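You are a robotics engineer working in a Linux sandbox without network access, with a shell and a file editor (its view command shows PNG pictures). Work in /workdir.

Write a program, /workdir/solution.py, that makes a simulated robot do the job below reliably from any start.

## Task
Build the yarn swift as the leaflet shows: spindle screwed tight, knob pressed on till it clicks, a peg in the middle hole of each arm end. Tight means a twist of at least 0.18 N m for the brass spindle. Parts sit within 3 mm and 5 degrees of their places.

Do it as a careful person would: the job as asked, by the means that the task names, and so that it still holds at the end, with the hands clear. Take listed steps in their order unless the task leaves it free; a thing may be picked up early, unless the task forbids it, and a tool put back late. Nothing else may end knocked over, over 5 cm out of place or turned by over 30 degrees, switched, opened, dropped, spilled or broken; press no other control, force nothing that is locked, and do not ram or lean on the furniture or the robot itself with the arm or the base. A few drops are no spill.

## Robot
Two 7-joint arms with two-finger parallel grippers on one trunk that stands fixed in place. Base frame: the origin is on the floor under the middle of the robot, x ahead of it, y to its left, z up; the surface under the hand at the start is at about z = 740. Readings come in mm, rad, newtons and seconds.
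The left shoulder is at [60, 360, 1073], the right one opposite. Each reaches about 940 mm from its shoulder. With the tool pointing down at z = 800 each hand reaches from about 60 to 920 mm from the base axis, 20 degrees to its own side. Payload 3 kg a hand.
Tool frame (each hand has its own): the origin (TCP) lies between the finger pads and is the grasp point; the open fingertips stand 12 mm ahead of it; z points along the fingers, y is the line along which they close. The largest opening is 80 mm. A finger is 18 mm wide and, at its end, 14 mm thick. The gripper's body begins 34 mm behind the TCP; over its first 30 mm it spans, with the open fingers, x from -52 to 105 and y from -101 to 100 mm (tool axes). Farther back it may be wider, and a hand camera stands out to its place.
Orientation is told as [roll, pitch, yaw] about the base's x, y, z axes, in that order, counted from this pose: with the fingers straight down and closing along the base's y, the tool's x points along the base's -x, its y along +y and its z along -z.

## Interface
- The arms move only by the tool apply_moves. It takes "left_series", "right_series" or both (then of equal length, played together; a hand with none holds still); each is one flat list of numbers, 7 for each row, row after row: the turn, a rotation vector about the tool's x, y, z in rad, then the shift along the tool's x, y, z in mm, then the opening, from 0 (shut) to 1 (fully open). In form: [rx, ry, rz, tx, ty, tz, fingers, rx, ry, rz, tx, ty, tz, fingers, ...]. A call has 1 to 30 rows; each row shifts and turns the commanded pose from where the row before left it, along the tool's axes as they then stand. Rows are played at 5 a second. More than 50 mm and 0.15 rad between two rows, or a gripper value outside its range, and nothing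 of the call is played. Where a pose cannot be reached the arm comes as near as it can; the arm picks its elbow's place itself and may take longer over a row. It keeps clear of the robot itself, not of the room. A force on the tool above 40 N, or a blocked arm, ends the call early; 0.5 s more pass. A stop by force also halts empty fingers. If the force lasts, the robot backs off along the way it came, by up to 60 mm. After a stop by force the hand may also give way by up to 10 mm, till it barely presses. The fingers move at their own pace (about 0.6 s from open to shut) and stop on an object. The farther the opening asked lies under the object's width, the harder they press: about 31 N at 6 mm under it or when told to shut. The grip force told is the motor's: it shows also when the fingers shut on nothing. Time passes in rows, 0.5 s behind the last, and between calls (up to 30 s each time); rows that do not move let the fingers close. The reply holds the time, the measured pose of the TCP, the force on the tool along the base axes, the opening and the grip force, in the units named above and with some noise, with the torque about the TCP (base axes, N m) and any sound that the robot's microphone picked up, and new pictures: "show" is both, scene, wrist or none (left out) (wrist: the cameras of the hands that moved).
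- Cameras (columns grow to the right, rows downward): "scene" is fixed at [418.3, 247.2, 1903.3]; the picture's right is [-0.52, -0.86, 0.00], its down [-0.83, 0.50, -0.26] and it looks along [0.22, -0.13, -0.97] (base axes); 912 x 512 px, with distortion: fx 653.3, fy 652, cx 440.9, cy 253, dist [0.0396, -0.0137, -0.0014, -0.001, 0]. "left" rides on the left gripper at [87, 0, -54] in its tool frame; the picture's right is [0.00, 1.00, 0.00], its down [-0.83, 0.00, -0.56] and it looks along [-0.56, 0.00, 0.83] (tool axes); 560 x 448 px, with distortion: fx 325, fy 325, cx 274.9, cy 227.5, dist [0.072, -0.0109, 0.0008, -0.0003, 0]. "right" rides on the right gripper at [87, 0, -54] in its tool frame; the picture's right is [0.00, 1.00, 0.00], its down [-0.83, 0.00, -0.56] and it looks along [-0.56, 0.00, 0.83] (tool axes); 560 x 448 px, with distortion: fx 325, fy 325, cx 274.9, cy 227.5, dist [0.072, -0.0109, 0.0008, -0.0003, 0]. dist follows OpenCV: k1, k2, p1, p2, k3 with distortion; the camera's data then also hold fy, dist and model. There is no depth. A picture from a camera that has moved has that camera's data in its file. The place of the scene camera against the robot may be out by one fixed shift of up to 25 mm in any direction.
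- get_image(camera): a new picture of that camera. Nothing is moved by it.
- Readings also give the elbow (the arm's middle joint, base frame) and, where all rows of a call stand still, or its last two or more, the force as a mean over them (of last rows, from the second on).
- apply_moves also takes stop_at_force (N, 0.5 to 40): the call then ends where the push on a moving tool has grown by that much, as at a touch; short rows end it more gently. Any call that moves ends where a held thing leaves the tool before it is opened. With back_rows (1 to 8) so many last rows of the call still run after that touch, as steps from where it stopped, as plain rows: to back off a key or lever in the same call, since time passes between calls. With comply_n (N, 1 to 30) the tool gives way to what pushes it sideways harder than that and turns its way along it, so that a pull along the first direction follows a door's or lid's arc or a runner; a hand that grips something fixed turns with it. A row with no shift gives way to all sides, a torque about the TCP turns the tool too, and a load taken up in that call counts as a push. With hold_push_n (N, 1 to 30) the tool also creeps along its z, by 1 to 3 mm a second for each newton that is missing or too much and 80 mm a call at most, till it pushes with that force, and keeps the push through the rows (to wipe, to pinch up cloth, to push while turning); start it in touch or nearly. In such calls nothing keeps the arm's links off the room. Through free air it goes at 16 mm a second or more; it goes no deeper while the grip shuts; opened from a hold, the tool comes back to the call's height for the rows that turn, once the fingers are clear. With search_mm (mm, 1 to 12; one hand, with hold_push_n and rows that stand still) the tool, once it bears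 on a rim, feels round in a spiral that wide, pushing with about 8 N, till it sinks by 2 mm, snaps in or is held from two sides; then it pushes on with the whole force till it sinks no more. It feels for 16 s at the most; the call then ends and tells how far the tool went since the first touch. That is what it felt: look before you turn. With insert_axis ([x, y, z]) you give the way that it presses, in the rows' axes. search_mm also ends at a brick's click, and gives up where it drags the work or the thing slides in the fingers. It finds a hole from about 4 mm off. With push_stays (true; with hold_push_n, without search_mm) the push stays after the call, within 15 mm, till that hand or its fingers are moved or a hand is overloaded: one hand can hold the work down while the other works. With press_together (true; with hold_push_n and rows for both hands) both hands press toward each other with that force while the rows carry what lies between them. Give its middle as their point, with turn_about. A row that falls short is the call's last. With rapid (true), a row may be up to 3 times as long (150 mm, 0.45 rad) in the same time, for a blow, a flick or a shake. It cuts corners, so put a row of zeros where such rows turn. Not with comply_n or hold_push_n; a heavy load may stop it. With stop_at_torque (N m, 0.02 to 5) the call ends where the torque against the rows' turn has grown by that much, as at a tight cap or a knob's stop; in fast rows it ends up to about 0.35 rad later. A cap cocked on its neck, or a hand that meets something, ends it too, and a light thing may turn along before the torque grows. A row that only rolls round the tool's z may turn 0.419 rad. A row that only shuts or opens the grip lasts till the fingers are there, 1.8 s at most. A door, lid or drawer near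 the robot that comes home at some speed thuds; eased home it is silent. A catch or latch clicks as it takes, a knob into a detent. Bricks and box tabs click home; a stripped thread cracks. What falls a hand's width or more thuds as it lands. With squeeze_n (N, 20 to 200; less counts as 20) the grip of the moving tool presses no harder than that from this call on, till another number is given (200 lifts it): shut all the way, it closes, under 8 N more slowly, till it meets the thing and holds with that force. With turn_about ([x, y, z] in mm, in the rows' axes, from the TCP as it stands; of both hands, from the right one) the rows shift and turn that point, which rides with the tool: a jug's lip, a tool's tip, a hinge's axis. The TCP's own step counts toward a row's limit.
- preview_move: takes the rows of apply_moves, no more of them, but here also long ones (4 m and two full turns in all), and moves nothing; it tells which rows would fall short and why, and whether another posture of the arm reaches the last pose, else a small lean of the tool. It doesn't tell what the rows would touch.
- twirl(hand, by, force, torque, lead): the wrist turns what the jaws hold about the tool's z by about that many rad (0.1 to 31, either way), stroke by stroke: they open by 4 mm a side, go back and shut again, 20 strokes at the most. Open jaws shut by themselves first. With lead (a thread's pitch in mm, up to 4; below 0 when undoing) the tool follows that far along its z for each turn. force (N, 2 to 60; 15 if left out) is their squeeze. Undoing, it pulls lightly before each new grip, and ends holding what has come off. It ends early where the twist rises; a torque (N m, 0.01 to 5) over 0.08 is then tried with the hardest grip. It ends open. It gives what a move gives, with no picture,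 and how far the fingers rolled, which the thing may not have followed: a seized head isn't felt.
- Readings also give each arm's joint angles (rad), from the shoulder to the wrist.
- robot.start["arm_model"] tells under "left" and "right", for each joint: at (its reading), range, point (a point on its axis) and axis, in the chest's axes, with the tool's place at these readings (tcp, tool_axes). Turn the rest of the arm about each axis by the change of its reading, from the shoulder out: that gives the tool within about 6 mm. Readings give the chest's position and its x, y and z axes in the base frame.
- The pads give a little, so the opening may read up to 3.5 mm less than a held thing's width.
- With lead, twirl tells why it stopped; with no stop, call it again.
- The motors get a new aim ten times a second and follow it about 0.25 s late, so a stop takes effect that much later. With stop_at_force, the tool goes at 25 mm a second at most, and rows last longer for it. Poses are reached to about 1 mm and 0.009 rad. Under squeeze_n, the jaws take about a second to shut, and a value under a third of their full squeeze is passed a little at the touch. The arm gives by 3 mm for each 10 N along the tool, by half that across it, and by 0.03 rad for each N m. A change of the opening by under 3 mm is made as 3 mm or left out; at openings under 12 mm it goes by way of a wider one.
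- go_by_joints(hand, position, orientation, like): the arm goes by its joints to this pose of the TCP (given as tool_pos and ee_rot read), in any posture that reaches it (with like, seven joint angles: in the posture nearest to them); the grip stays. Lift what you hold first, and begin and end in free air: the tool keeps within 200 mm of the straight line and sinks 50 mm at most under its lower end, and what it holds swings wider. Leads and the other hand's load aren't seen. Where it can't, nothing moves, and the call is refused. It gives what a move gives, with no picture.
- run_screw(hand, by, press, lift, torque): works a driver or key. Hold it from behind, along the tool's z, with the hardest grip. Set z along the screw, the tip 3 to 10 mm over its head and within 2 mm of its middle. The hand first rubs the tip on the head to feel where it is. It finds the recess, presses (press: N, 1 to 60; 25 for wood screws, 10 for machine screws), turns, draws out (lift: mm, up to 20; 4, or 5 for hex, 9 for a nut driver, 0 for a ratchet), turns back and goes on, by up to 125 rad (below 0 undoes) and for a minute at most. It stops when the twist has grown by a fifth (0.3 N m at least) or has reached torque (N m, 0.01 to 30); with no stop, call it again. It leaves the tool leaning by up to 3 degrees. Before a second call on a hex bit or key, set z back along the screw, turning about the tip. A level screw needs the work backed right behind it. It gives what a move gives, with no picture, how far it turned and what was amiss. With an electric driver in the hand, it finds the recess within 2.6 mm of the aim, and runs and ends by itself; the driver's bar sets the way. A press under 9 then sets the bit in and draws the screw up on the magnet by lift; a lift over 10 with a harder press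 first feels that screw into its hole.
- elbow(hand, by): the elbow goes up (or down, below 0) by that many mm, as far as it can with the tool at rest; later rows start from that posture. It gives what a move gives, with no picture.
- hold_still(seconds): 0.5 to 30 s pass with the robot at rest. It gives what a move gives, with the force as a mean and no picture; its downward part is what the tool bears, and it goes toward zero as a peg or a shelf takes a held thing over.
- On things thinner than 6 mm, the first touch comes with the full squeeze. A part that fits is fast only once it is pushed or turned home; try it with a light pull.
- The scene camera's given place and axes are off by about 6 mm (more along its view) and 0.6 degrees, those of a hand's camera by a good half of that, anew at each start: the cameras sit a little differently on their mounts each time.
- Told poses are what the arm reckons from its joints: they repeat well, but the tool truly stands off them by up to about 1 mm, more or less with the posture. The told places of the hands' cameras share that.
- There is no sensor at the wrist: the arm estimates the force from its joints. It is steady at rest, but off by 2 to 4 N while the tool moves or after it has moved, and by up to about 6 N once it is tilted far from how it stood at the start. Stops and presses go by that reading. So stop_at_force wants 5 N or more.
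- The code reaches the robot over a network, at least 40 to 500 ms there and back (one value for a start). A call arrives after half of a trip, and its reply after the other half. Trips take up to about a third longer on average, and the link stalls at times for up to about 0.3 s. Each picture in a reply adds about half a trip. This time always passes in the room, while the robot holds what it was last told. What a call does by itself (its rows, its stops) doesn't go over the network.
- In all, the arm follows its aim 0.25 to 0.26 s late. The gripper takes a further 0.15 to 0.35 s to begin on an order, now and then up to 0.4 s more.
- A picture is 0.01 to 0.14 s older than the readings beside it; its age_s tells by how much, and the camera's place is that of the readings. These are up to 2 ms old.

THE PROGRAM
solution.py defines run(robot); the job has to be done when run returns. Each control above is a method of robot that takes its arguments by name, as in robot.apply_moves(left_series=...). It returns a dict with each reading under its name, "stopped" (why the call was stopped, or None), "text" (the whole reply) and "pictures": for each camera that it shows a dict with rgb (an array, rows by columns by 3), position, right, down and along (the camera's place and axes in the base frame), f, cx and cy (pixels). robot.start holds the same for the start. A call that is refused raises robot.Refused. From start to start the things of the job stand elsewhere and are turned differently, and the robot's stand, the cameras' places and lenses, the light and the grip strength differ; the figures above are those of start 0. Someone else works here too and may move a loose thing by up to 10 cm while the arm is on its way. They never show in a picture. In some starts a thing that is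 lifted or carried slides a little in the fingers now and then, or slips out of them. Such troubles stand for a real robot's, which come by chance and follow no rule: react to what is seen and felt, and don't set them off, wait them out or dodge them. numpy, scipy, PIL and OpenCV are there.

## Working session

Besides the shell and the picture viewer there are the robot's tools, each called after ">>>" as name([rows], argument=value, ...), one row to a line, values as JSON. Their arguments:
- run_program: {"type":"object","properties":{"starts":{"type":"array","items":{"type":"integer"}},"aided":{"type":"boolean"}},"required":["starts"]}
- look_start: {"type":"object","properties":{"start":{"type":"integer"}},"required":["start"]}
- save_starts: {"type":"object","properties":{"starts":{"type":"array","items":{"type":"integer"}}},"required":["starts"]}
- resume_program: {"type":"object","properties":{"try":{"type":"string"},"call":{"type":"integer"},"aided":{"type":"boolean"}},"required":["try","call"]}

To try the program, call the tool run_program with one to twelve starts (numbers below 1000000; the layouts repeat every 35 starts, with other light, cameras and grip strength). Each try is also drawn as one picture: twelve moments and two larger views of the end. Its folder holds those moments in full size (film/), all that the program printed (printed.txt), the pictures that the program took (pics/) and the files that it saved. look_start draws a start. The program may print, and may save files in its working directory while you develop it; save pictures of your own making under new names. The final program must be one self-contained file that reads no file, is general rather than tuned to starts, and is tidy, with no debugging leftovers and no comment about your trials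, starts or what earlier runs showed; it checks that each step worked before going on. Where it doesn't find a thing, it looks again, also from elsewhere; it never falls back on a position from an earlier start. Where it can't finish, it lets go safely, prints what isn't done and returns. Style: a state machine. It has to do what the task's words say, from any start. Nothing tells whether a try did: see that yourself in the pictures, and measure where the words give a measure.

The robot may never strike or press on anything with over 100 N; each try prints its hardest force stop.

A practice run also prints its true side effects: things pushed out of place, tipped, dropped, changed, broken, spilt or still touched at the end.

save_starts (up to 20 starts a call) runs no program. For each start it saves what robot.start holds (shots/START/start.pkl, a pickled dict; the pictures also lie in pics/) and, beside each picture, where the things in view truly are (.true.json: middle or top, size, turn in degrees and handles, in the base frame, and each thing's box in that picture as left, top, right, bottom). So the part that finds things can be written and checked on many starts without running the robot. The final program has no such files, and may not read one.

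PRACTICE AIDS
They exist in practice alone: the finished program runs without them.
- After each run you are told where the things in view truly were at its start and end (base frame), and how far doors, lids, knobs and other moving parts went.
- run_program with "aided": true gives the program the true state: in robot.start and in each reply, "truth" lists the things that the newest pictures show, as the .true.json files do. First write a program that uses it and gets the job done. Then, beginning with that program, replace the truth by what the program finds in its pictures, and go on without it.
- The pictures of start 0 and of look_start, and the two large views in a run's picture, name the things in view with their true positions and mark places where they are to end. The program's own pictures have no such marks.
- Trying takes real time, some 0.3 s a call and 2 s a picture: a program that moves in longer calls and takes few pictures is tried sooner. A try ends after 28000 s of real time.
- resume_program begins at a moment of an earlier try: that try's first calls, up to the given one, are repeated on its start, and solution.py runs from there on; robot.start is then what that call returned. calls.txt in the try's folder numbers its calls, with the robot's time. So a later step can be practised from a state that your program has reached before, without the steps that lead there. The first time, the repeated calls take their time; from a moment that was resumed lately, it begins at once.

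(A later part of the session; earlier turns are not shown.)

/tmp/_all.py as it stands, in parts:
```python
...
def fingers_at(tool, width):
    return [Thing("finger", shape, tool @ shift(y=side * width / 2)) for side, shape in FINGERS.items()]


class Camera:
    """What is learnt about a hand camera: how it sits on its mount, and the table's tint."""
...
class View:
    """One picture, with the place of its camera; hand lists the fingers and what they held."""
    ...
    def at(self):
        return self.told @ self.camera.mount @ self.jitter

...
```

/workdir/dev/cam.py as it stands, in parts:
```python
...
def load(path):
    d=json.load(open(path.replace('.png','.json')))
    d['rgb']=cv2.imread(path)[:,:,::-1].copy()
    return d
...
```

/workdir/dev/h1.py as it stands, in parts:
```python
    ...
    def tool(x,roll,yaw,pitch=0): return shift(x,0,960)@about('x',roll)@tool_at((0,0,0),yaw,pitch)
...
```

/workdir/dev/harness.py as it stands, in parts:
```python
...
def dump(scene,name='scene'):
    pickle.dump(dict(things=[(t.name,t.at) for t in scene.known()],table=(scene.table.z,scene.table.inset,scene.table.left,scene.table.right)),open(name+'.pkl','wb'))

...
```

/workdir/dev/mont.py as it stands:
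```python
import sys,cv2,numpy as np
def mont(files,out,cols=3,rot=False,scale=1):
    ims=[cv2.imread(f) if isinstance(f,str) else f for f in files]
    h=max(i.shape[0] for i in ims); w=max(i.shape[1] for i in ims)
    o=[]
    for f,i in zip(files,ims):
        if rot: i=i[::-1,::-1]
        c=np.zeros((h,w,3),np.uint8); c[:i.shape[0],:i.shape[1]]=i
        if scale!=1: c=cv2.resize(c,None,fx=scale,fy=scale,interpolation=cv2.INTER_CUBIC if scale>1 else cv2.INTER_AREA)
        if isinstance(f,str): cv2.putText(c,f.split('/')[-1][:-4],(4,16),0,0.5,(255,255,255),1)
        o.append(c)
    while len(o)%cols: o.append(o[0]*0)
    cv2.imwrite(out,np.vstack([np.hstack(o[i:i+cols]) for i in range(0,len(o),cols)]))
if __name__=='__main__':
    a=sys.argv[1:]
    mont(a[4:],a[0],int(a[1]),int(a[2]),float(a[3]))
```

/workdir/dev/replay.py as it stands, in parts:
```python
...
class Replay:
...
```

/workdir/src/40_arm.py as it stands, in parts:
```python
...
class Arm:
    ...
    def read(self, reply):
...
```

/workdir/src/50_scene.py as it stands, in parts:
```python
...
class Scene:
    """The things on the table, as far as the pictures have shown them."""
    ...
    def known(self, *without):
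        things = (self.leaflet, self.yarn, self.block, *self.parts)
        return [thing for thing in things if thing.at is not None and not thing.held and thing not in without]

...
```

```bash
cd /workdir && grep -h 'plan spindle\|load spindle\|LOWER spindle' runs/030_*/log.txt | cut -c1-110 | head -90
```

```text
   plan spindle l(0,16|w32 l45 g10 c4) ~ l(0,16|w32 l15 g10 c2)
   load spindle 0.93 d(tool) [ 0.28  0.19 -0.26] [-0.06  0.07  0.06]
   plan spindle l(0,16|w32 l45 g10 c4) ~ l(0,16|w32 l15 g10 c2)
   load spindle 0.91 d(tool) [-0.    0.85  0.41] [-0.1   0.13  0.07]
   LOWER spindle in 1 [ 0.3  0.  -0.7]
   plan spindle l(3,49|w8 l15 g10 c2) > l(3,49|w8 l75 g10 c2)
   load spindle 0.68 d(tool) [-0.06  0.38 -0.2 ] [ 0.   -0.03  0.02]
   plan spindle l(3,49|w8 l15 g10 c2) > l(3,49|w8 l75 g10 c2)
   load spindle 0.46 d(tool) [-0.86 -0.61 -0.05] [ 0.02 -0.02  0.02]
   load spindle 0.47 d(tool) [-5.69 -0.09  1.76] [0.01 0.03 0.01]
   LOWER spindle in 1 [ 0.  -0.5 -3.6]
   plan spindle r(0,16|w28 l0 g10 c0) ~ r(0,16|w28 l0 g10 c0)
   load spindle 0.72 d(tool) [-0.04 -0.02 -0.48] [0.   0.04 0.02]
   plan spindle r(0,16|w28 l0 g10 c0) ~ r(0,16|w28 l0 g10 c0)
   load spindle 0.65 d(tool) [ 0.   -0.05  0.  ] [ 0.   -0.06 -0.03]
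   LOWER spindle in 1 [-0.4  0.1  1. ]
   plan spindle l(3,49|w8 l15 g10 c2) > l(3,49|w8 l75 g10 c2)
   load spindle 0.63 d(tool) [-0.04  1.72 -0.13] [-0.   -0.03  0.01]
   plan spindle l(3,49|w8 l15 g10 c2) > l(3,49|w8 l75 g10 c2)
   load spindle 0.61 d(tool) [-2.18 -0.83  0.46] [0.05 0.03 0.13]
   load spindle 0.76 d(tool) [-0.07  0.27 -0.04] [ 0.01 -0.04  0.02]
   LOWER spindle in 1 [ 0.7  0.7 -3.8]
   plan spindle r(3,49|w8 l15 g10 c3) > r(3,49|w8 l75 g10 c3)
   load spindle 0.67 d(tool) [-0.07 -0.33 -0.24] [-0.   -0.03 -0.02]
   plan spindle r(3,49|w8 l15 g10 c3) > r(3,49|w8 l75 g10 c3)
   load spindle 0.42 d(tool) [-0.01  0.1  -0.01] [ 0.   -0.01  0.  ]
   load spindle 0.54 d(tool) [-0.01  0.5   0.  ] [-0.    0.01  0.  ]
   LOWER spindle in 1 [ 0.2  0.5 -0.1]
   plan spindle r(0,16|w32 l15 g6 c7) ~ r(0,16|w32 l15 g10 c2)
   load spindle 0.73 d(tool) [-0.03 -0.17 -0.3 ] [-0.03 -0.13  0.09]
   plan spindle r(0,16|w32 l15 g6 c7) ~ r(0,16|w32 l15 g10 c2)
   load spindle 0.91 d(tool) [-0.08 -0.93 -0.03] [ 0.23 -0.01 -0.22]
   LOWER spindle in 1 [ 0.3  0.4 -1.4]
   plan spindle r(3,49|w8 l15 g10 c1) > r(3,49|w8 l75 g10 c2)
   plan spindle r(3,49|w8 l15 g10 c2) > r(3,49|w8 l75 g10 c2)
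   plan spindle r(3,49|w8 l15 g10 c1) > r(3,49|w8 l75 g10 c2)
   plan spindle r(3,49|w8 l15 g10 c2) > r(3,49|w8 l75 g10 c2)
   plan spindle r(3,49|w8 l15 g10 c1) > r(3,49|w8 l75 g10 c2)
   plan spindle r(3,49|w8 l15 g10 c2) > r(3,49|w8 l75 g10 c2)
   plan spindle r(3,49|w8 l15 g10 c1) > r(3,49|w8 l75 g10 c2)
   plan spindle r(3,49|w8 l15 g10 c2) > r(3,49|w8 l75 g10 c2)
   plan spindle r(3,49|w8 l15 g10 c1) > r(3,49|w8 l75 g10 c2)
   plan spindle r(3,49|w8 l15 g10 c2) > r(3,49|w8 l75 g10 c2)
   plan spindle r(3,49|w8 l15 g10 c1) > r(3,49|w8 l75 g10 c2)
   plan spindle r(3,49|w8 l15 g10 c2) > r(3,49|w8 l75 g10 c2)
   plan spindle r(3,49|w8 l15 g10 c1) > r(3,49|w8 l75 g10 c2)
   plan spindle r(3,49|w8 l15 g10 c2) > r(3,49|w8 l75 g10 c2)
   plan spindle r(3,49|w8 l15 g10 c1) > r(3,49|w8 l75 g10 c2)
   plan spindle r(3,49|w8 l15 g10 c2) > r(3,49|w8 l75 g10 c2)
   plan spindle r(3,49|w8 l15 g10 c1) > r(3,49|w8 l75 g10 c2)
   plan spindle r(3,49|w8 l15 g10 c2) > r(3,49|w8 l75 g10 c2)
   plan spindle r(3,49|w8 l15 g10 c1) > r(3,49|w8 l75 g10 c2)
   plan spindle r(3,49|w8 l15 g10 c2) > r(3,49|w8 l75 g10 c2)
   plan spindle r(3,49|w8 l15 g10 c1) > r(3,49|w8 l75 g10 c2)
   plan spindle r(3,49|w8 l15 g10 c2) > r(3,49|w8 l75 g10 c2)
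   plan spindle r(3,49|w8 l15 g10 c1) > r(3,49|w8 l75 g10 c2)
   plan spindle r(3,49|w8 l15 g10 c2) > r(3,49|w8 l75 g10 c2)
   plan spindle r(3,49|w8 l15 g10 c1) > r(3,49|w8 l75 g10 c2)
   plan spindle r(3,49|w8 l15 g10 c2) > r(3,49|w8 l75 g10 c2)
   plan spindle r(3,49|w8 l15 g10 c1) > r(3,49|w8 l75 g10 c2)
   plan spindle r(3,49|w8 l15 g10 c2) > r(3,49|w8 l75 g10 c2)
   plan spindle r(3,49|w8 l15 g10 c1) > r(3,49|w8 l75 g10 c2)
   plan spindle r(3,49|w8 l15 g10 c2) > r(3,49|w8 l75 g10 c2)
   plan spindle r(3,49|w8 l15 g10 c1) > r(3,49|w8 l75 g10 c2)
   plan spindle r(3,49|w8 l15 g10 c2) > r(3,49|w8 l75 g10 c2)
   plan spindle r(3,49|w8 l15 g10 c1) > r(3,49|w8 l75 g10 c2)
   plan spindle r(3,49|w8 l15 g10 c2) > r(3,49|w8 l75 g10 c2)
   plan spindle r(3,49|w8 l15 g10 c1) > r(3,49|w8 l75 g10 c2)
   plan spindle r(3,49|w8 l15 g10 c2) > r(3,49|w8 l75 g10 c2)
   plan spindle r(3,49|w8 l15 g10 c1) > r(3,49|w8 l75 g10 c2)
   plan spindle r(3,49|w8 l15 g10 c2) > r(3,49|w8 l75 g10 c2)
   plan spindle r(3,49|w8 l15 g10 c1) > r(3,49|w8 l75 g10 c2)
   plan spindle r(3,49|w8 l15 g10 c2) > r(3,49|w8 l75 g10 c2)
   plan spindle r(3,49|w8 l15 g10 c1) > r(3,49|w8 l75 g10 c2)
   plan spindle r(3,49|w8 l15 g10 c2) > r(3,49|w8 l75 g10 c2)
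   plan spindle r(3,49|w8 l15 g10 c1) > r(3,49|w8 l75 g10 c2)
   plan spindle r(3,49|w8 l15 g10 c2) > r(3,49|w8 l75 g10 c2)
   plan spindle r(3,49|w8 l15 g10 c1) > r(3,49|w8 l75 g10 c2)
   plan spindle r(3,49|w8 l15 g10 c2) > r(3,49|w8 l75 g10 c2)
   plan spindle r(3,49|w8 l15 g10 c1) > r(3,49|w8 l75 g10 c2)
   plan spindle r(3,49|w8 l15 g10 c2) > r(3,49|w8 l75 g10 c2)
   plan spindle r(3,49|w8 l15 g10 c1) > r(3,49|w8 l75 g10 c2)
   plan spindle r(3,49|w8 l15 g10 c2) > r(3,49|w8 l75 g10 c2)
   plan spindle r(3,49|w8 l15 g10 c1) > r(3,49|w8 l75 g10 c2)
   plan spindle r(3,49|w8 l15 g10 c2) > r(3,49|w8 l75 g10 c2)
   plan spindle r(3,49|w8 l15 g10 c1) > r(3,49|w8 l75 g10 c2)
   plan spindle r(3,49|w8 l15 g10 c2) > r(3,49|w8 l75 g10 c2)
   plan spindle r(3,49|w8 l15 g10 c1) > r(3,49|w8 l75 g10 c2)
   plan spindle r(3,49|w8 l15 g10 c2) > r(3,49|w8 l75 g10 c2)
   plan spindle r(3,49|w8 l15 g10 c1) > r(3,49|w8 l75 g10 c2)
```

```bash
cd /workdir && dev/ctx 031_start17 'did not go in' 1 0 42 170 | tail -38; echo; dev/ctx 031_start18 'did not go in' 1 22 0 170; dev/ctx 031_start18 'not seen where' 1 16 0 170
```

```text
 load spindle 0.55 d(tool) [-2.95 -0.12 -2.74] [ 0.05 -5.24 -0.2 ]
#127 mv18 r t272 [664.4 68.1 958.3] F [0. 0.5 0. ] w 7.3 q [0.48 0.86 0.43]
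 load spindle 0.33 d(tool) [-0.24 0.22 5.6 ] [-0. 3.31 -0.05]
 track block True 0.95/94 sup 0.96 vague 0.44 d [0.5 0.03 0. ] [0. 0. 0.09]
 track upper foot True 0.86/278 sup 0.82 vague 0.09 d [2.07 0.31 0. ] [0. 0. 0.3]
 track lower arm True 0.97/259 sup 0.95 vague 0.1 d [1.28 1.14 0. ] [0. 0. 0.02]
== on_place spindle
 plan spindle r(3,49|w8 l15 g10 c1) > r(3,49|w8 l75 g10 c2)
#129 mv30 r t280 [639.4 -47.6 844.8] F [-2.6 -1.6 -1.9] w 7.3 q [-0.08 1.25 0.52]
 load spindle 0.39 d(tool) [-5.39 -0.08 -5.08] [ 0.04 -6.14 -0.02]
 track upper foot True 0.91/72 sup 0.91 vague 0.17 d [-0.28 -0.7 0. ] [ 0. 0. -0.27]
#131 mv3 r t281 [597.7 -6.4 845. ] F [-1.9 -1.2 -0.8] w 7.3 q [-0.09 1.2 0.56]
#132 mv2 r {sf12} t282 [596.5 -6.8 840.3] F [-1.4 -0.7 -1.6] w 7.3 q [-0.09 1.2 0.56]
 load spindle 0.58 d(tool) [0.07 0.05 0.01] [-0. 0. -0.02]
#134 mv2 r t284 [596.3 -6.7 840.1] F [-1.4 -0.6 -1.6] w 7.3 q [-0.09 1.2 0.56]
#135 mv2 r t284 [597. -5.6 839.6] F [-1.4 -0.7 -2.2] w 7.3 q [-0.09 1.21 0.56]
#136 mv2 r t285 [597. -7.2 840.1] F [-2.8 -0.2 -0.9] w 7.3 q [-0.09 1.21 0.56]
#137 mv10 r {sf8} t288 [596.6 -7. 824.3] F [-2.9 -0.3 5.3] w 7.3 q [-0.08 1.24 0.55]
 LOWER spindle in 1 [ 0.2 -0.5 -1.6]
#138 mv1 r t290 [596.5 -7. 824.3] F [-2.2 0.5 0.5] w 27.4 q [-0.08 1.24 0.55]
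#139 mv7 r {sf15} t292 [596.4 -6.6 851. ] F [-3. -2.2 -1.7] w 27.4 q [-0.1 1.18 0.56]
#140 mv3 r t293 [596.8 -6.6 894.4] F [-2.3 -0.8 0.3] w 79.9 q [-0.12 1.09 0.58]
 track spindle False 0.10/25 sup 0.07 vague 0.13 d [0. 0. 0.] [ 0. 0. -0.]
!! the spindle is not seen where it was put
== on_recover spindle
== on_search spindle
#142 mv13 r t297 [614.2 -2.3 959.2] F [-2.2 0.8 -0.2] w 79.9 q [0.21 0.81 0.45]
#144 mv12 r t300 [553.6 -67. 945.2] F [-0.6 2.5 0.7] w 79.9 q [-0.06 0.28 0.61]
 track upper foot True 0.85/269 sup 0.8 vague 0.08 d [-0.3 0.44 0. ] [0. 0. 0.06]
 track lower arm True 0.97/422 sup 0.95 vague 0.1 d [-0.72 -1. 0. ] [ 0. 0. -0.12]
 track upper arm True 0.96/193 sup 0.92 vague 0.33 d [ 0.24 -0.73 0. ] [0. 0. 0.55]
 find spindle None
#146 mv10 r t304 [629.2 -67.1 945.2] F [-3.6 -0.8 2.3] w 79.9 q [-0.18 0.53 0.74]
#148 mv10 r t307 [666.7 -1.8 945.4] F [-2.5 -0.3 1.4] w 79.9 q [-0.09 0.79 0.83]
 track upper foot True 0.80/428 sup 0.77 vague 0.09 d [ 0.54 -0.07 0. ] [ 0. 0. -0.04]
 track lower arm True 0.97/512 sup 0.95 vague 0.09 d [ 0.16 -0.02 0. ] [ 0. 0. -0.04]
 track upper arm True 0.93/330 sup 0.84 vague 0.24 d [0.9 0.13 0. ] [0. 0. 0.1]
 find spindle None

#104 mv15 r {sf10} t215 [586.4 109.1 758.8] F [ 1.3 -0.3 -0.6] w 28.2 q [0.35 1. 0.42]
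#105 mv1 r t216 [586.4 109.1 758.7] F [ 1.1 0. -0.7] w 7.6 q [0.35 1. 0.42]
#106 mv6 r {sf25} t218 [586.5 108.8 782.9] F [-0.2 -0.3 -3.2] w 7.6 q [0.34 0.95 0.43]
#107 mv2 r t219 [585.7 109.4 818.7] F [ 1. -1. -2.7] w 7.6 q [0.31 0.88 0.45]
 load spindle 0.57 d(tool) [ 0. -0.44 0.01] [-0.01 0.02 -0.03]
== on_place spindle
 plan spindle r(3,49|w8 l15 g10 c2) > r(3,49|w8 l75 g10 c2)
#109 mv30 r t227 [ 655.9 -138.2 859.7] F [ 4.1 -0.5 -4.9] w 7.6 q [-0.06 0.95 0.22]
#110 mv7 r t229 [ 668.8 -183. 838.8] F [ 1.5 -0.4 -5.4] w 7.6 q [-0.12 1.12 0.19]
 load spindle 0.53 d(tool) [-2.21 0.74 3.1 ] [-0.03 2.5 0.02]
 track upper foot True 0.94/73 sup 0.94 vague 0.17 d [-0.57 0.24 0. ] [0. 0. 0.01]
#112 mv3 r t230 [ 633.9 -134.3 838.9] F [ 3.3 -1.6 -5.2] w 7.6 q [-0.06 0.98 0.2 ]
#113 mv2 r {sf12} t231 [ 633.6 -135.2 830.2] F [ 4.1 -1. -3.1] w 7.6 q [-0.06 1. 0.2 ]
 load spindle 0.6 d(tool) [-0.35 0.05 1.09] [0.01 0.8 0.02]
#115 mv2 r t233 [ 633.1 -133.6 832.2] F [ 3.1 -2.4 -4.8] w 7.6 q [-0.06 0.99 0.2 ]
#116 mv2 r t234 [ 633.3 -134.7 831. ] F [ 3. -2. -4.5] w 7.6 q [-0.06 0.99 0.2 ]
#117 mv2 r t234 [ 633.9 -135.4 831.9] F [ 3.4 -1.7 -4.7] w 7.6 q [-0.06 0.99 0.2 ]
#118 mv10 r {sf8} t236 [ 633.4 -135.5 824.7] F [ 2.9 -1.8 -1.9] w 7.6 q [-0.06 1. 0.2 ] stopped in row 6: FORCE
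#119 mv3 r {hp10, 'search_mm': 3} t254 [ 636.7 -135.7 823.1] F [1.1 2.3 1.6] w 7.6 q [-0.07 1. 0.21] the right tool went since the first touch: [3.0, -0.3, -1.3]
#120 mv5 r {sf8} t255 [ 637.4 -136.6 823.2] F [ 2.2 0.1 -2.5] w 7.6 q [-0.07 1.02 0.21] stopped in row 2: FORCE
 LOWER spindle in 3 [3.7 2.4 5.8]
#121 mv3 r {sf15} t256 [ 636.2 -137.3 832.8] F [ 3.2 -0.4 -6.3] w 7.6 q [-0.08 0.99 0.21]
!! the spindle did not go in
 track upper foot True 0.90/285 sup 0.87 vague 0.09 d [ 0.73 -0.26 0. ] [ 0. 0. -0.02]
== on_place spindle
 plan spindle r(3,49|w8 l15 g10 c2) > r(3,49|w8 l75 g10 c2)
#127 mv30 r t275 [ 673.3 -176.5 868.8] F [ 2.1 -0.3 -3.3] w 7.6 q [-0.19 1.09 0.31]
#128 mv4 r t276 [ 670.7 -185.2 842.8] F [ 3.6 -0.6 -4.7] w 7.6 q [-0.21 1.21 0.32]
 load spindle 0.51 d(tool) [-1.93 0.42 3.86] [-0.04 2.98 -0.03]
 track upper foot True 0.93/70 sup 0.94 vague 0.18 d [-0.67 0.45 0. ] [0. 0. 0.02]
#130 mv3 r t278 [ 634.9 -135.1 842.8] F [ 3.5 -1.7 -4.8] w 7.6 q [-0.16 1.05 0.33]
#131 mv2 r {sf12} t279 [ 635. -136. 835.] F [ 3.2 -1. -3.1] w 7.6 q [-0.16 1.06 0.32]
 load spindle 0.6 d(tool) [0.01 0.43 0.01] [-0. 0.01 -0.01]
#133 mv9 r {sf8} t281 [ 635.4 -135.3 823.3] F [ 3.6 -1. -1.3] w 7.6 q [-0.16 1.09 0.32] stopped in row 9: FORCE
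 LOWER spindle in 1 [-0.1 0.9 2.2]
#134 mv1 r t282 [ 635.4 -135.3 823.3] F [ 3.5 -1.2 -1.3] w 27.6 q [-0.16 1.09 0.32]
#135 mv7 r {sf15} t284 [ 634.9 -135.2 853.3] F [ 3.6 -1.9 -5.9] w 27.6 q [-0.17 1.02 0.33]
#136 mv3 r t286 [ 635.3 -135.7 893.2] F [ 1.9 -0.5 -5. ] w 79.8 q [-0.18 0.95 0.34]
 track spindle False 0.58/64 sup 0.28 vague 0.14 d [0. 0. 0.] [ 0. 0. -0.]
!! the spindle is not seen where it was put
```

```bash
cd /workdir && ls runs/031_start18 | grep '^l1' | tr '\n' ' '; ls runs/031_start17 | grep '^l1' | tr '\n' ' '; cat dev/crop.py dev/replay.py dev/r3.py; python3 dev/crop.py 3 380 200 760 620 1 runs/031_start18/l108.jpg runs/031_start18/l111.jpg runs/031_start18/l132.jpg runs/031_start17/l110.jpg runs/031_start17/l116.jpg runs/031_start17/l133.jpg
```

```text
l108.jpg l111.jpg l114.jpg l124.jpg l126.jpg l129.jpg l132.jpg l110.jpg l113.jpg l116.jpg l126.jpg l128.jpg l130.jpg l133.jpg import sys,cv2,numpy as np
# crop.py cols x0 y0 x1 y1 scale files
c,x0,y0,x1,y1=map(int,sys.argv[1:6]); s=float(sys.argv[6]); ims=[]
for f in sys.argv[7:]:
    im=cv2.imread(f if f.startswith('/') else '/workdir/runs/'+f)[y0:y1,x0:x1]; im=cv2.resize(im,None,fx=s,fy=s,interpolation=cv2.INTER_AREA)
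    cv2.putText(im,f.split('/')[-1],(3,14),0,0.5,(255,255,255),1); ims.append(im)
while len(ims)%c: ims.append(ims[0]*0)
cv2.imwrite('/tmp/a.png',np.vstack([np.hstack(ims[i:i+c]) for i in range(0,len(ims),c)]))
"""replay(run, upto) -> namespace of the current build, after replaying a recorded try"""
import pickle,os,sys,glob,cv2,numpy as np,traceback
class End(BaseException): pass
class Replay:
    class Refused(Exception): pass
    def __init__(s,d,upto):
        s.d=d; s.R=[]; s.n=0; s.upto=upto
        with open(d+'/replies.pkl','rb') as f:
            try:
                while True: s.R.append(pickle.load(f))
            except EOFError: pass
        s.files={k:sorted(glob.glob(f'{d}/pics/*_{k}.png'),key=lambda f:int(os.path.basename(f).split('_')[0])) for k in ('left','right','scene')}
        s.start=s.get(0)
    def get(s,n):
        r=s.R[n]
        if 'refused' in r: raise s.Refused(r['refused'])
        for k,p in r['pictures'].items(): p['rgb']=cv2.imread(s.files[k].pop(0))[:,:,::-1]
        return r
    def __getattr__(s,k):
        def g(**kw):
            s.n+=1
            if s.n>=len(s.R) or s.n>s.upto: raise End()
            r=s.get(s.n)
            if (k=='get_image')!=('left_tool_pos' not in r): print('diverged at',s.n); raise End()
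            return r
        return g
def replay(run,upto=10**6,patch=None):
    d=os.path.abspath('/workdir/runs/'+run); os.makedirs('/tmp/rp',exist_ok=True); os.chdir('/tmp/rp')
    src=''.join(open(f).read() for f in sorted(glob.glob('/workdir/src/[0-9]*.py')))+open('/workdir/dev/harness.py').read()
    open('/tmp/rp/sol.py','w').write(src); ns={'__name__':'sol'}; exec(compile(src,'/tmp/rp/sol.py','exec'),ns)
    if patch: patch(ns)
    try: ns['run'](Replay(d,upto))
    except End: pass
    return ns
from replay import *
from mont import mont
keep={}
def patch(ns):
    f2=ns['Scene'].find
    def g2(s,p,v,*a):
        f2(s,p,v,*a)
        if p.name=='spindle': keep['v']=v
    ns['Scene'].find=g2
ns=replay('026_start14',33,patch)
V=keep['v']; ims=[]
for v in V:
    p=v.pixels(np.array([805,-198,756.]))
    if v.shows(p,20):
        im=np.pad(v.rgb.astype('uint8')[:,:,::-1],((60,60),(60,60),(0,0))); x,y=p.astype(int)+60
        lk=np.pad(((v.likeness(ns['BRASS'])+1)*127).astype('uint8'),60)
        ims.append(np.vstack([im[y-50:y+50,x-50:x+50],np.dstack([lk[y-50:y+50,x-50:x+50]]*3)]))
mont(ims,'/tmp/a.png',len(ims),False,1.5)[ WARN:0@0.014] global loadsave.cpp:275 findDecoder imread_('/workdir/runs/runs/031_start18/l108.jpg'): can't open/read file: check file path/integrity
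Traceback (most recent call last):
  File "/workdir/dev/crop.py", line 5, in <module>
    im=cv2.imread(f if f.startswith('/') else '/workdir/runs/'+f)[y0:y1,x0:x1]; im=cv2.resize(im,None,fx=s,fy=s,interpolation=cv2.INTER_AREA)
       ~~~~~~~~~~~~~~~~~~~~~~~~~~~~~~~~~~~~~~~~~~~~~~~~~~~~~~~~~~^^^^^^^^^^^^^
TypeError: 'NoneType' object is not subscriptable
```

View /tmp/a.png

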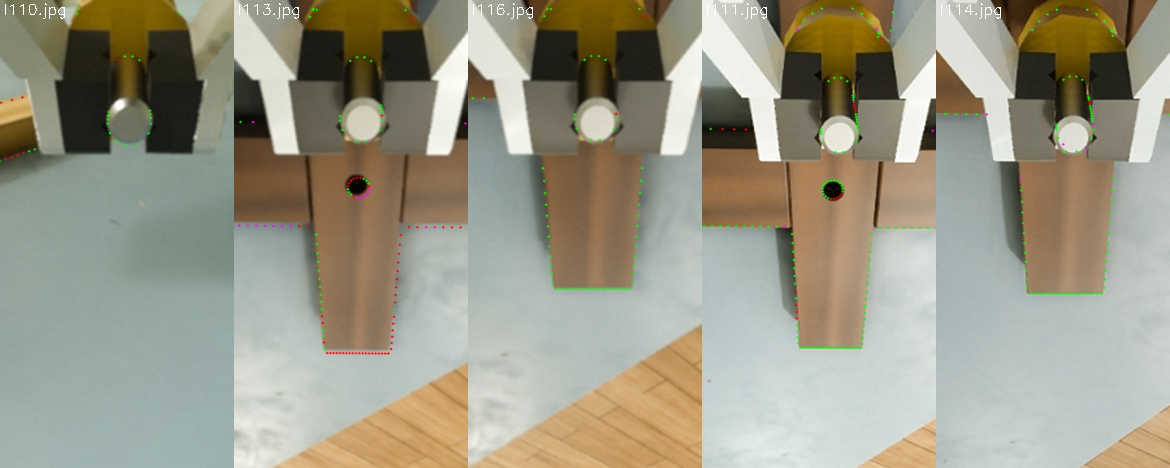

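```bash
cd /workdir && python3 dev/crop.py 3 420 130 720 430 1.3 031_start18/l108.jpg 031_start18/l111.jpg 031_start18/l132.jpg 031_start17/l110.jpg 031_start17/l116.jpg 031_start17/l133.jpg
```

```text
(no output)
```

View /tmp/a.png

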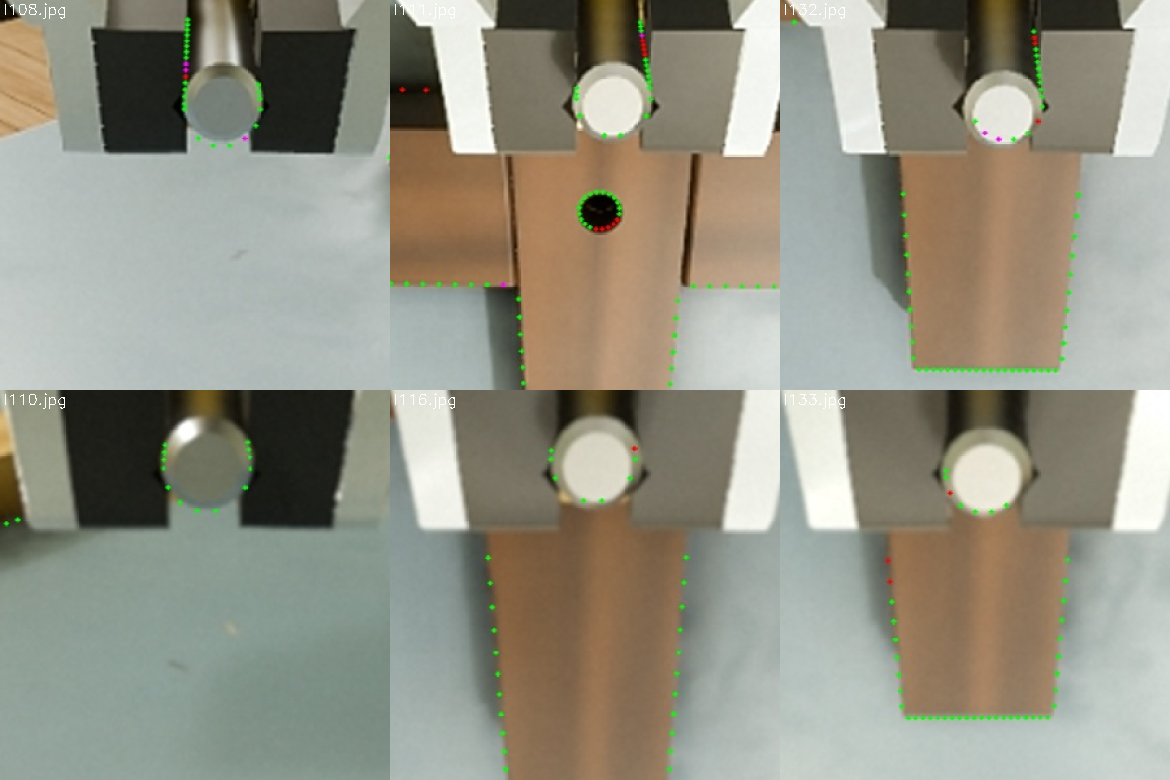

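```bash
cd /workdir && python3 - <<'E'
import re,glob,numpy as np
for f in sorted(glob.glob('runs/0[23]*/log.txt')):
    out=[]
    for l in open(f):
        m=re.match(r'\s+load (.*?) (-?[\d.]+) d\(tool\) \[(.*?)\] \[(.*?)\]',l)
        if m:
            d=np.array(m[3].split(),float); r=np.array(m[4].split(),float)
            if np.linalg.norm(d)>2.2 or np.linalg.norm(r)>1.5: out.append('%s %s %s %s'%(m[1],m[2],d.round(1),r.round(1)))
    if out and '031_start1[78]' not in f: print(f[5:-8],re.sub(' +',' ',' | '.join(out[:5]))[:330])
E
```

```text
022_start3 spindle 0.43 [ 0.4 -1.7 0.9] [0.2 1.9 0.8] | spindle 0.48 [-3.7 0.2 -3.9] [ 0. -5.1 -0.1] | lower arm 0.54 [-0.5 0.6 3.9] [-0.1 -2.4 0. ] | knob 0.31 [-3. 0.8 5.7] [-0. 4. 0.] | peg 0.73 [-0.6 -0.4 5. ] [-0. -0.3 -0. ]
022_start4 spindle 0.49 [-2.8 0.2 0.8] [ 0. -0.2 -0.2] | knob 0.49 [0.8 0. 0.2] [-0. 2. 0.]
026_start10 upper arm 0.68 [-0.2 -1.1 10.5] [ 0. -0.2 0.1] | knob 0.53 [ 1.1 -0.8 -1.6] [-0. 2.8 -0. ] | peg 0.68 [-0.2 -1.7 4.3] [ 0.4 -0.2 -0. ] | peg 0.68 [-0.4 -0.8 3.8] [ 0.3 -0.3 -0. ]
026_start13 spindle 0.76 [2.6 1.2 3. ] [-0.1 -0.2 0. ] | spindle 0.74 [-1.6 0.9 0.3] [-0.1 -2.4 0. ]
026_start14 spindle 0.42 [-3.6 0.7 0.3] [-0. -0.7 0.1] | spindle 0.3 [ 1.9 -1.3 -0. ] [0.2 2.4 0.4] | spindle 0.57 [-3.9 -0.3 -0.3] [ 0. -1.5 -0.2] | spindle 0.56 [-2.5 -0.2 -0.1] [ 0. -0.8 0. ]
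026_start15 knob 0.59 [ 3.6 1. -1.5] [-0.1 8.9 0.1] | peg 0.64 [-3.1 0.3 1.4] [ 0. -2.9 0.1] | peg 0.64 [-2.5 0.6 1.9] [ 0.1 -2.4 0. ]
026_start8 knob 0.52 [0.8 0.7 1. ] [-0.2 2.4 -0. ] | knob 0.5 [ 1.5 0.2 -0.3] [-0. 2.7 -0. ]
026_start9 spindle 0.59 [ 0.5 -0.2 1. ] [-0. 2.3 -0.1] | knob 0.51 [ 1.6 -0.1 -1.7] [ 0. 3.8 -0. ]
030_start12 spindle 0.47 [-5.7 -0.1 1.8] [0. 0. 0.]
030_start14 spindle 0.61 [-2.2 -0.8 0.5] [0. 0. 0.1]
030_start41 spindle 0.78 [-2.3 -0.5 -2. ] [ 0.2 -0.2 -0.1] | spindle 0.26 [-2.5 -0.6 4.2] [ 0. 0. -0.1] | spindle 0.29 [-7.6 -1.4 1.9] [0.1 0. 0. ] | spindle 0.29 [ 1.9 -0.3 -3.6] [-0. -0. 0.1] | spindle 0.34 [ 2.8 0.6 -0.5] [-0. 0. 0.]
030_start46 peg 0.68 [-0.5 0.9 5.7] [ 0.2 -0.1 0. ]
030_start56 spindle 0.41 [-9.4 0.4 2.2] [-0. 0. 0.]
030_start63 spindle 0.28 [-5.9 0.4 15.9] [ 0.1 -0.1 -0.3]
031_start17 spindle 0.57 [-2.9 0.2 1.3] [-0. 0.7 -0. ] | spindle 0.55 [-3. -0.1 -2.7] [ 0. -5.2 -0.2] | spindle 0.33 [-0.2 0.2 5.6] [-0. 3.3 -0. ] | spindle 0.39 [-5.4 -0.1 -5.1] [ 0. -6.1 -0. ]
031_start18 spindle 0.53 [-2.2 0.7 3.1] [-0. 2.5 0. ] | spindle 0.48 [-1.5 -0. -7.1] [ 0. -7.1 -0.2] | spindle 0.52 [-1.5 -0.7 0.8] [ 0. -1.8 -0.1] | spindle 0.51 [-1.9 0.4 3.9] [-0. 3. -0.]
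031_start19 spindle 0.73 [2.4 0.4 1. ] [-0. 5.8 0.1] | spindle 0.6 [-3.2 0.5 1. ] [0. 0.1 0.2]
031_start22 spindle 0.66 [-3.2 0.1 -0. ] [ 0. -1. 0.1]
031_start24 spindle 0.57 [-3.9 0.9 1.8] [0. 1.2 0. ] | knob 0.61 [ 2.6 -0.3 -1.2] [-0. 6.3 -0. ]
```

```bash
cd /workdir && grep -h LOWER runs/030_*/log.txt runs/031_*/log.txt | awk '{n=$2; if($3!="in")n=n" "$3; for(i=1;i<=NF;i++) if($i=="in") k=$(i+1); c[n" "k]++} END{for(x in c) print x, c[x]}' | sort; cp -r src /tmp/src_031; cat > dev/c1.py <<'E'
# collects the in-hand views of a recorded try
import sys,replay as R,pickle,numpy as np,os,glob
run=sys.argv[1]; D=[]
d='/workdir/runs/'+run; w='/tmp/rp_'+run; os.makedirs(w,exist_ok=True); os.chdir(w)
src=''.join(open(f).read() for f in sorted(glob.glob('/tmp/src_031/[0-9]*.py')))+open('/workdir/dev/harness.py').read()+(open('/workdir/dev/drop.py').read() if run.startswith('031') else '')
ns={'__name__':'sol'}; exec(compile(src,'sol','exec'),ns); ns['overlay']=lambda *a:None
tl=ns['Scene'].track_load; last={}
def f(s,arm,view):
    if last.get('g') is not arm.hold: last.update(g=arm.hold,a=arm.in_hand.copy())
    D.append(dict(n=ns['SPY'].n,name=arm.load.name,tool=arm.tool.copy(),anchor=last['a'],width=arm.width,rgb=view.rgb.astype('uint8'),told=view.told,focal=view.focal,centre=view.centre,lens=view.lens,mount=view.camera.mount,tint=view.camera.table_tint,known=[(t.name,t.at.copy()) for t in s.known()],gw=arm.hold.grasp.width))
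    return tl(s,arm,view)
ns['Scene'].track_load=f
try: ns['run'](R.Replay(d,int(sys.argv[2])))
except R.End: pass
finally: pickle.dump(D,open('/tmp/ih_'+run+'.pkl','wb')); print(run,len(D))
E
cd dev; (export OMP_NUM_THREADS=1; printf '%s\n' "031_start17 134" "031_start18 133" "030_start12 999" "030_start63 999" "030_start46 999" "031_start24 330" "030_start14 140" "031_start19 150" | timeout 1500 xargs -P2 -L1 python3 c1.py > /tmp/c1.log 2>&1 &) ; sleep 1; echo started
```

```text
knob 1 6
knob 3 1
lower arm 1 9
lower foot 1 15
peg 1 28
spindle 1 26
spindle 3 11
upper arm 1 8
upper arm 3 1
upper foot 1 17
started
```

```bash
cd /workdir && dev/ctx 031_start19 'cannot meet' 1 14 0 170; grep -n 'truly' -A14 runs/031_start19/printed.txt | head -5; ls runs/031_start19 | grep -v jpg; dev/ctx 031_start20 'no hand can' 1 8 0 170;  dev/ctx 031_start16 'no hand can' 1 8 0 170; dev/ctx 031_start20 'not seen where' 1 3 0 170; dev/ctx 031_start19 'feet have' 1 3 0 170
```

```text
 find lower arm [605. 130. 755. -90. -4. 4.] None 0.81/347
== on_choose lower arm
== on_pick lower arm
 plan lower arm l(30,9|w18 l0 g10 c2) ~ None
#192 mv28 l t397 [633.1 141.3 823.3] F [-1.9 0.2 0.1] w 79.8 q [ 0.46 0.56 -0.1 ]
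 track lower arm True 0.94/102 sup 0.83 vague 0.2 d [0.46 0.59 0. ] [ 0. -0.02 0. ]
#194 mv4 l t399 [634. 142. 823.7] F [-2. -0.8 0.5] w 38.0 q [ 0.45 0.56 -0.09]
#195 mv14 l {sf10} t403 [634.4 142.1 754.3] F [-1.3 -0.9 1. ] w 38.0 q [ 0.44 0.72 -0.07]
#196 mv1 l t404 [634.3 141.9 754.4] F [-1.8 -0.8 0. ] w 17.8 q [ 0.44 0.72 -0.08]
#197 mv6 l {sf25} t406 [634.3 142.2 779. ] F [-0.3 -1.3 -2.3] w 17.8 q [ 0.45 0.66 -0.09]
#198 mv2 l t407 [633.8 141.6 814.5] F [-0.7 -0.9 -1.3] w 17.8 q [ 0.45 0.58 -0.09]
 load lower arm 0.43 d(tool) [ 0.03 0.81 -0.14] [0.05 0.06 0.03]
== on_place lower arm
== on_pass lower arm
!! the hands cannot meet to turn the lower arm over
calls.txt
film
film.png
log.txt
pics
printed.txt
replies.pkl
scene.pkl
solution.py
 track lower arm True 0.92/850 sup 0.89 vague 0.06 d [-0.31 -0.02 0. ] [ 0. 0. -0.]
 track upper arm True 0.89/869 sup 0.88 vague 0.06 d [-0.4 -0.01 0. ] [ 0. 0. -0.02]
 track knob True 0.91/142 sup 0.9 vague 0.13 d [-0. 0. 0.] [ 0. 0. -0.]
 pin None
 pin None
 find spindle [1140. 484. 756. -53. 78. 53.] None 0.52/16
== on_choose spindle
== on_pick spindle
!! no hand can bring the spindle to its place
#61 mv5 l t160 [658.3 187.2 956.9] F [0.8 0.5 1.3] w 79.8 q [ 0.28 0.66 -0.04]
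#63 mv8 l t163 [570.6 149.6 944. ] F [1.4 0.2 1.1] w 79.8 q [ 0.5 0.18 -0.11]
 track lower foot True 0.98/333 sup 0.98 vague 0.09 d [-0.18 0.39 0. ] [0. 0. 0.02]
 track lower arm True 0.94/603 sup 0.92 vague 0.07 d [0.07 0.46 0. ] [ 0. 0. -0.23]
 track upper arm True 0.97/189 sup 0.95 vague 0.26 d [-0.03 0.23 0. ] [0. 0. 0.01]
 find upper foot [636. 186. 739. 0. 0. -1.] None 0.71/300
== on_choose upper foot
== on_pick upper foot
!! no hand can bring the upper foot to its place
#76 mv3 l t185 [661.8 11.3 824.1] F [-1.2 -0.2 -0.6] w 79.9 q [ 0.93 0.84 -0.49]
 track upper foot True 0.94/80 sup 0.94 vague 0.11 d [ 0.1 -0.41 0. ] [ 0. 0. -0.]
 track lower foot False 0.84/78 sup 0.0 vague 0.28 d [0. 0. 0.] [0. 0. 0.]
!! the upper foot is not seen where it was put
 track upper foot False 0.39/105 sup 0.0 vague 0.12 d [0. 0. 0.] [0. 0. 0.]
 track upper foot False 0.14/87 sup 0.07 vague 0.25 d [0. 0. 0.] [ 0. 0. -0.]
 track upper foot False 0.06/106 sup 0.03 vague 0.14 d [0. 0. 0.] [0. 0. 0.]
!! the feet have moved
```

```bash
cd /workdir && ls runs/031_start20/film; dev/ctx 031_start20 'DROP spindle' 1 3 12 150; python3 - <<'E'
import cv2,glob,numpy as np
ims=[]
for r in (16,17,18,19,20,23):
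    f=sorted(glob.glob(f'/workdir/runs/031_start{r}/film/*'))[-1]; im=cv2.imread(f); im=cv2.resize(im,(520,int(520*im.shape[0]/im.shape[1])),interpolation=cv2.INTER_AREA); cv2.putText(im,str(r),(5,20),0,.7,(0,0,255),2); ims.append(im)
cv2.imwrite('/tmp/a.png',np.vstack([np.hstack(ims[:3]),np.hstack(ims[3:])]))
E
```

```text
00_0s.png
01_19s.png
02_43s.png
03_86s.png
04_116s.png
05_139s.png
06_174s.png
07_208s.png
08_264s.png
09_324s.png
10_413s.png
11_479s.png
#90 mv2 r t223 [ 869.9 -146.3 819.5] F [-0.4 -1.1 -2.7] w 27.5 q [ 0.26 1.2 -0.01]
 load spindle 0.78 d(tool) [-0.11 -0.37 -0.36] [0.01 0.1 0.02]
#92 mv12 r t226 [660. 2.5 820. ] F [-1.6 -0.4 -1.2] w 27.5 q [ 0.61 0.71 -0.07]
DROP spindle path
#93 mv1 r t227 [660.4 2.7 820.2] F [-1.5 -1. 0.7] w 69.7 q [ 0.61 0.72 -0.07]
!! dropped spindle
== on_recover spindle
#94 mv1 r t229 [660.3 2.7 820.1] F [-1.5 -0.9 0.7] w 79.6 q [ 0.61 0.72 -0.07]
#95 mv7 r {sf15} t231 [660.6 2.8 849.1] F [ 1.4 -0.6 0.3] w 79.6 q [ 0.62 0.66 -0.08]
#96 mv3 r t232 [660.3 2.5 891. ] F [ 0.1 0.1 -1. ] w 79.6 q [ 0.62 0.58 -0.08]
== on_search spindle
#97 mv15 r t236 [646.8 17.6 958.2] F [-0.8 -3.5 -0.4] w 79.6 q [ 0.71 0.81 -0.04]
#99 mv16 r t240 [572.3 -3.9 944.2] F [ 0. -0.6 -1. ] w 79.6 q [ 0.78 0.38 -0.19]
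 track upper foot True 0.87/288 sup 0.84 vague 0.09 d [-0.32 0.16 0. ] [ 0. 0. -0.06]
 find spindle None
#101 mv22 r t246 [712. -43.8 944.8] F [-1.1 -2.7 0.4] w 79.6 q [0.3 0.68 0.2 ]
```

View /tmp/a.png

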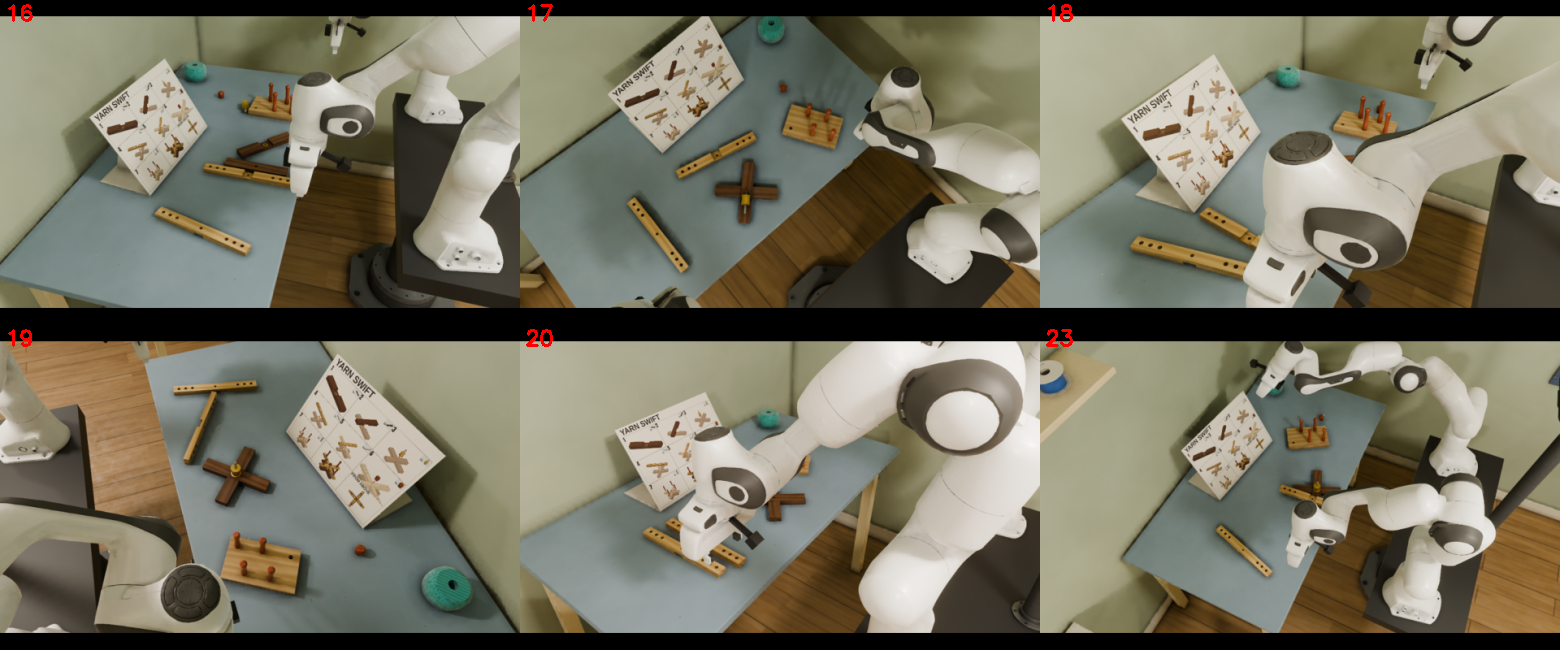

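```bash
cd /workdir/dev && cat ed.py && cat > c2.py <<'E'
# experiments on the collected in-hand views
import glob,pickle,numpy as np,sys,os
os.chdir('/tmp'); ns={'__name__':'s'}
exec(compile(''.join(open(f).read() for f in sorted(glob.glob('/workdir/src/[0-9]*.py'))),'sol','exec'),ns); globals().update(ns)
def load(pat='*'):
    for f in sorted(glob.glob(f'/tmp/ih_{pat}.pkl')):
        for d in pickle.load(open(f,'rb')):
            sc=Scene(); names={}
            for t in (sc.leaflet,sc.yarn,sc.block,*sc.parts): names.setdefault(t.name,[]).append(t)
            part=names[d['name']].pop()
            for n,at in d['known']: names[n].pop().at=at
            cam=Camera(); cam.mount=d['mount']; cam.table_tint=d['tint']
            v=View(dict(rgb=d['rgb'],f=d['focal'][0],fy=d['focal'][1],cx=d['centre'][0],cy=d['centre'][1],dist=d['lens'],position=d['told'][:3,3],right=d['told'][:3,0],down=d['told'][:3,1],along=d['told'][:3,2]),cam,fingers_at(d['tool'],d['width']))
            part.at=d['tool']@d['anchor']; part.held=True
            yield f[8:-4],d,sc,part,v
E
sleep 240; cat /tmp/c1.log | grep -v EVENTS | tail
```

```text
def sub(f,a,b,n=1):
    p='/workdir/src/'+f; s=open(p).read(); assert s.count(a)>=1,(f,a); assert n!=1 or s.count(a)==1,(f,a,s.count(a)); open(p,'w').write(s.replace(a,b))
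def between(f,a,z,b):
    p='/workdir/src/'+f; s=open(p).read(); assert s.count(a)==1,(f,a,s.count(a)); i=s.index(a); j=s.index(z,i+1) if z else len(s); open(p,'w').write(s[:i]+b+s[j:])
diverged at 77
030_start14 6
place: dropped spindle
031_start19 9
place: dropped spindle
place: dropped lower arm
place: dropped knob
search: the knob is not to be seen
pick: the knob is not where it was
031_start24 19
```

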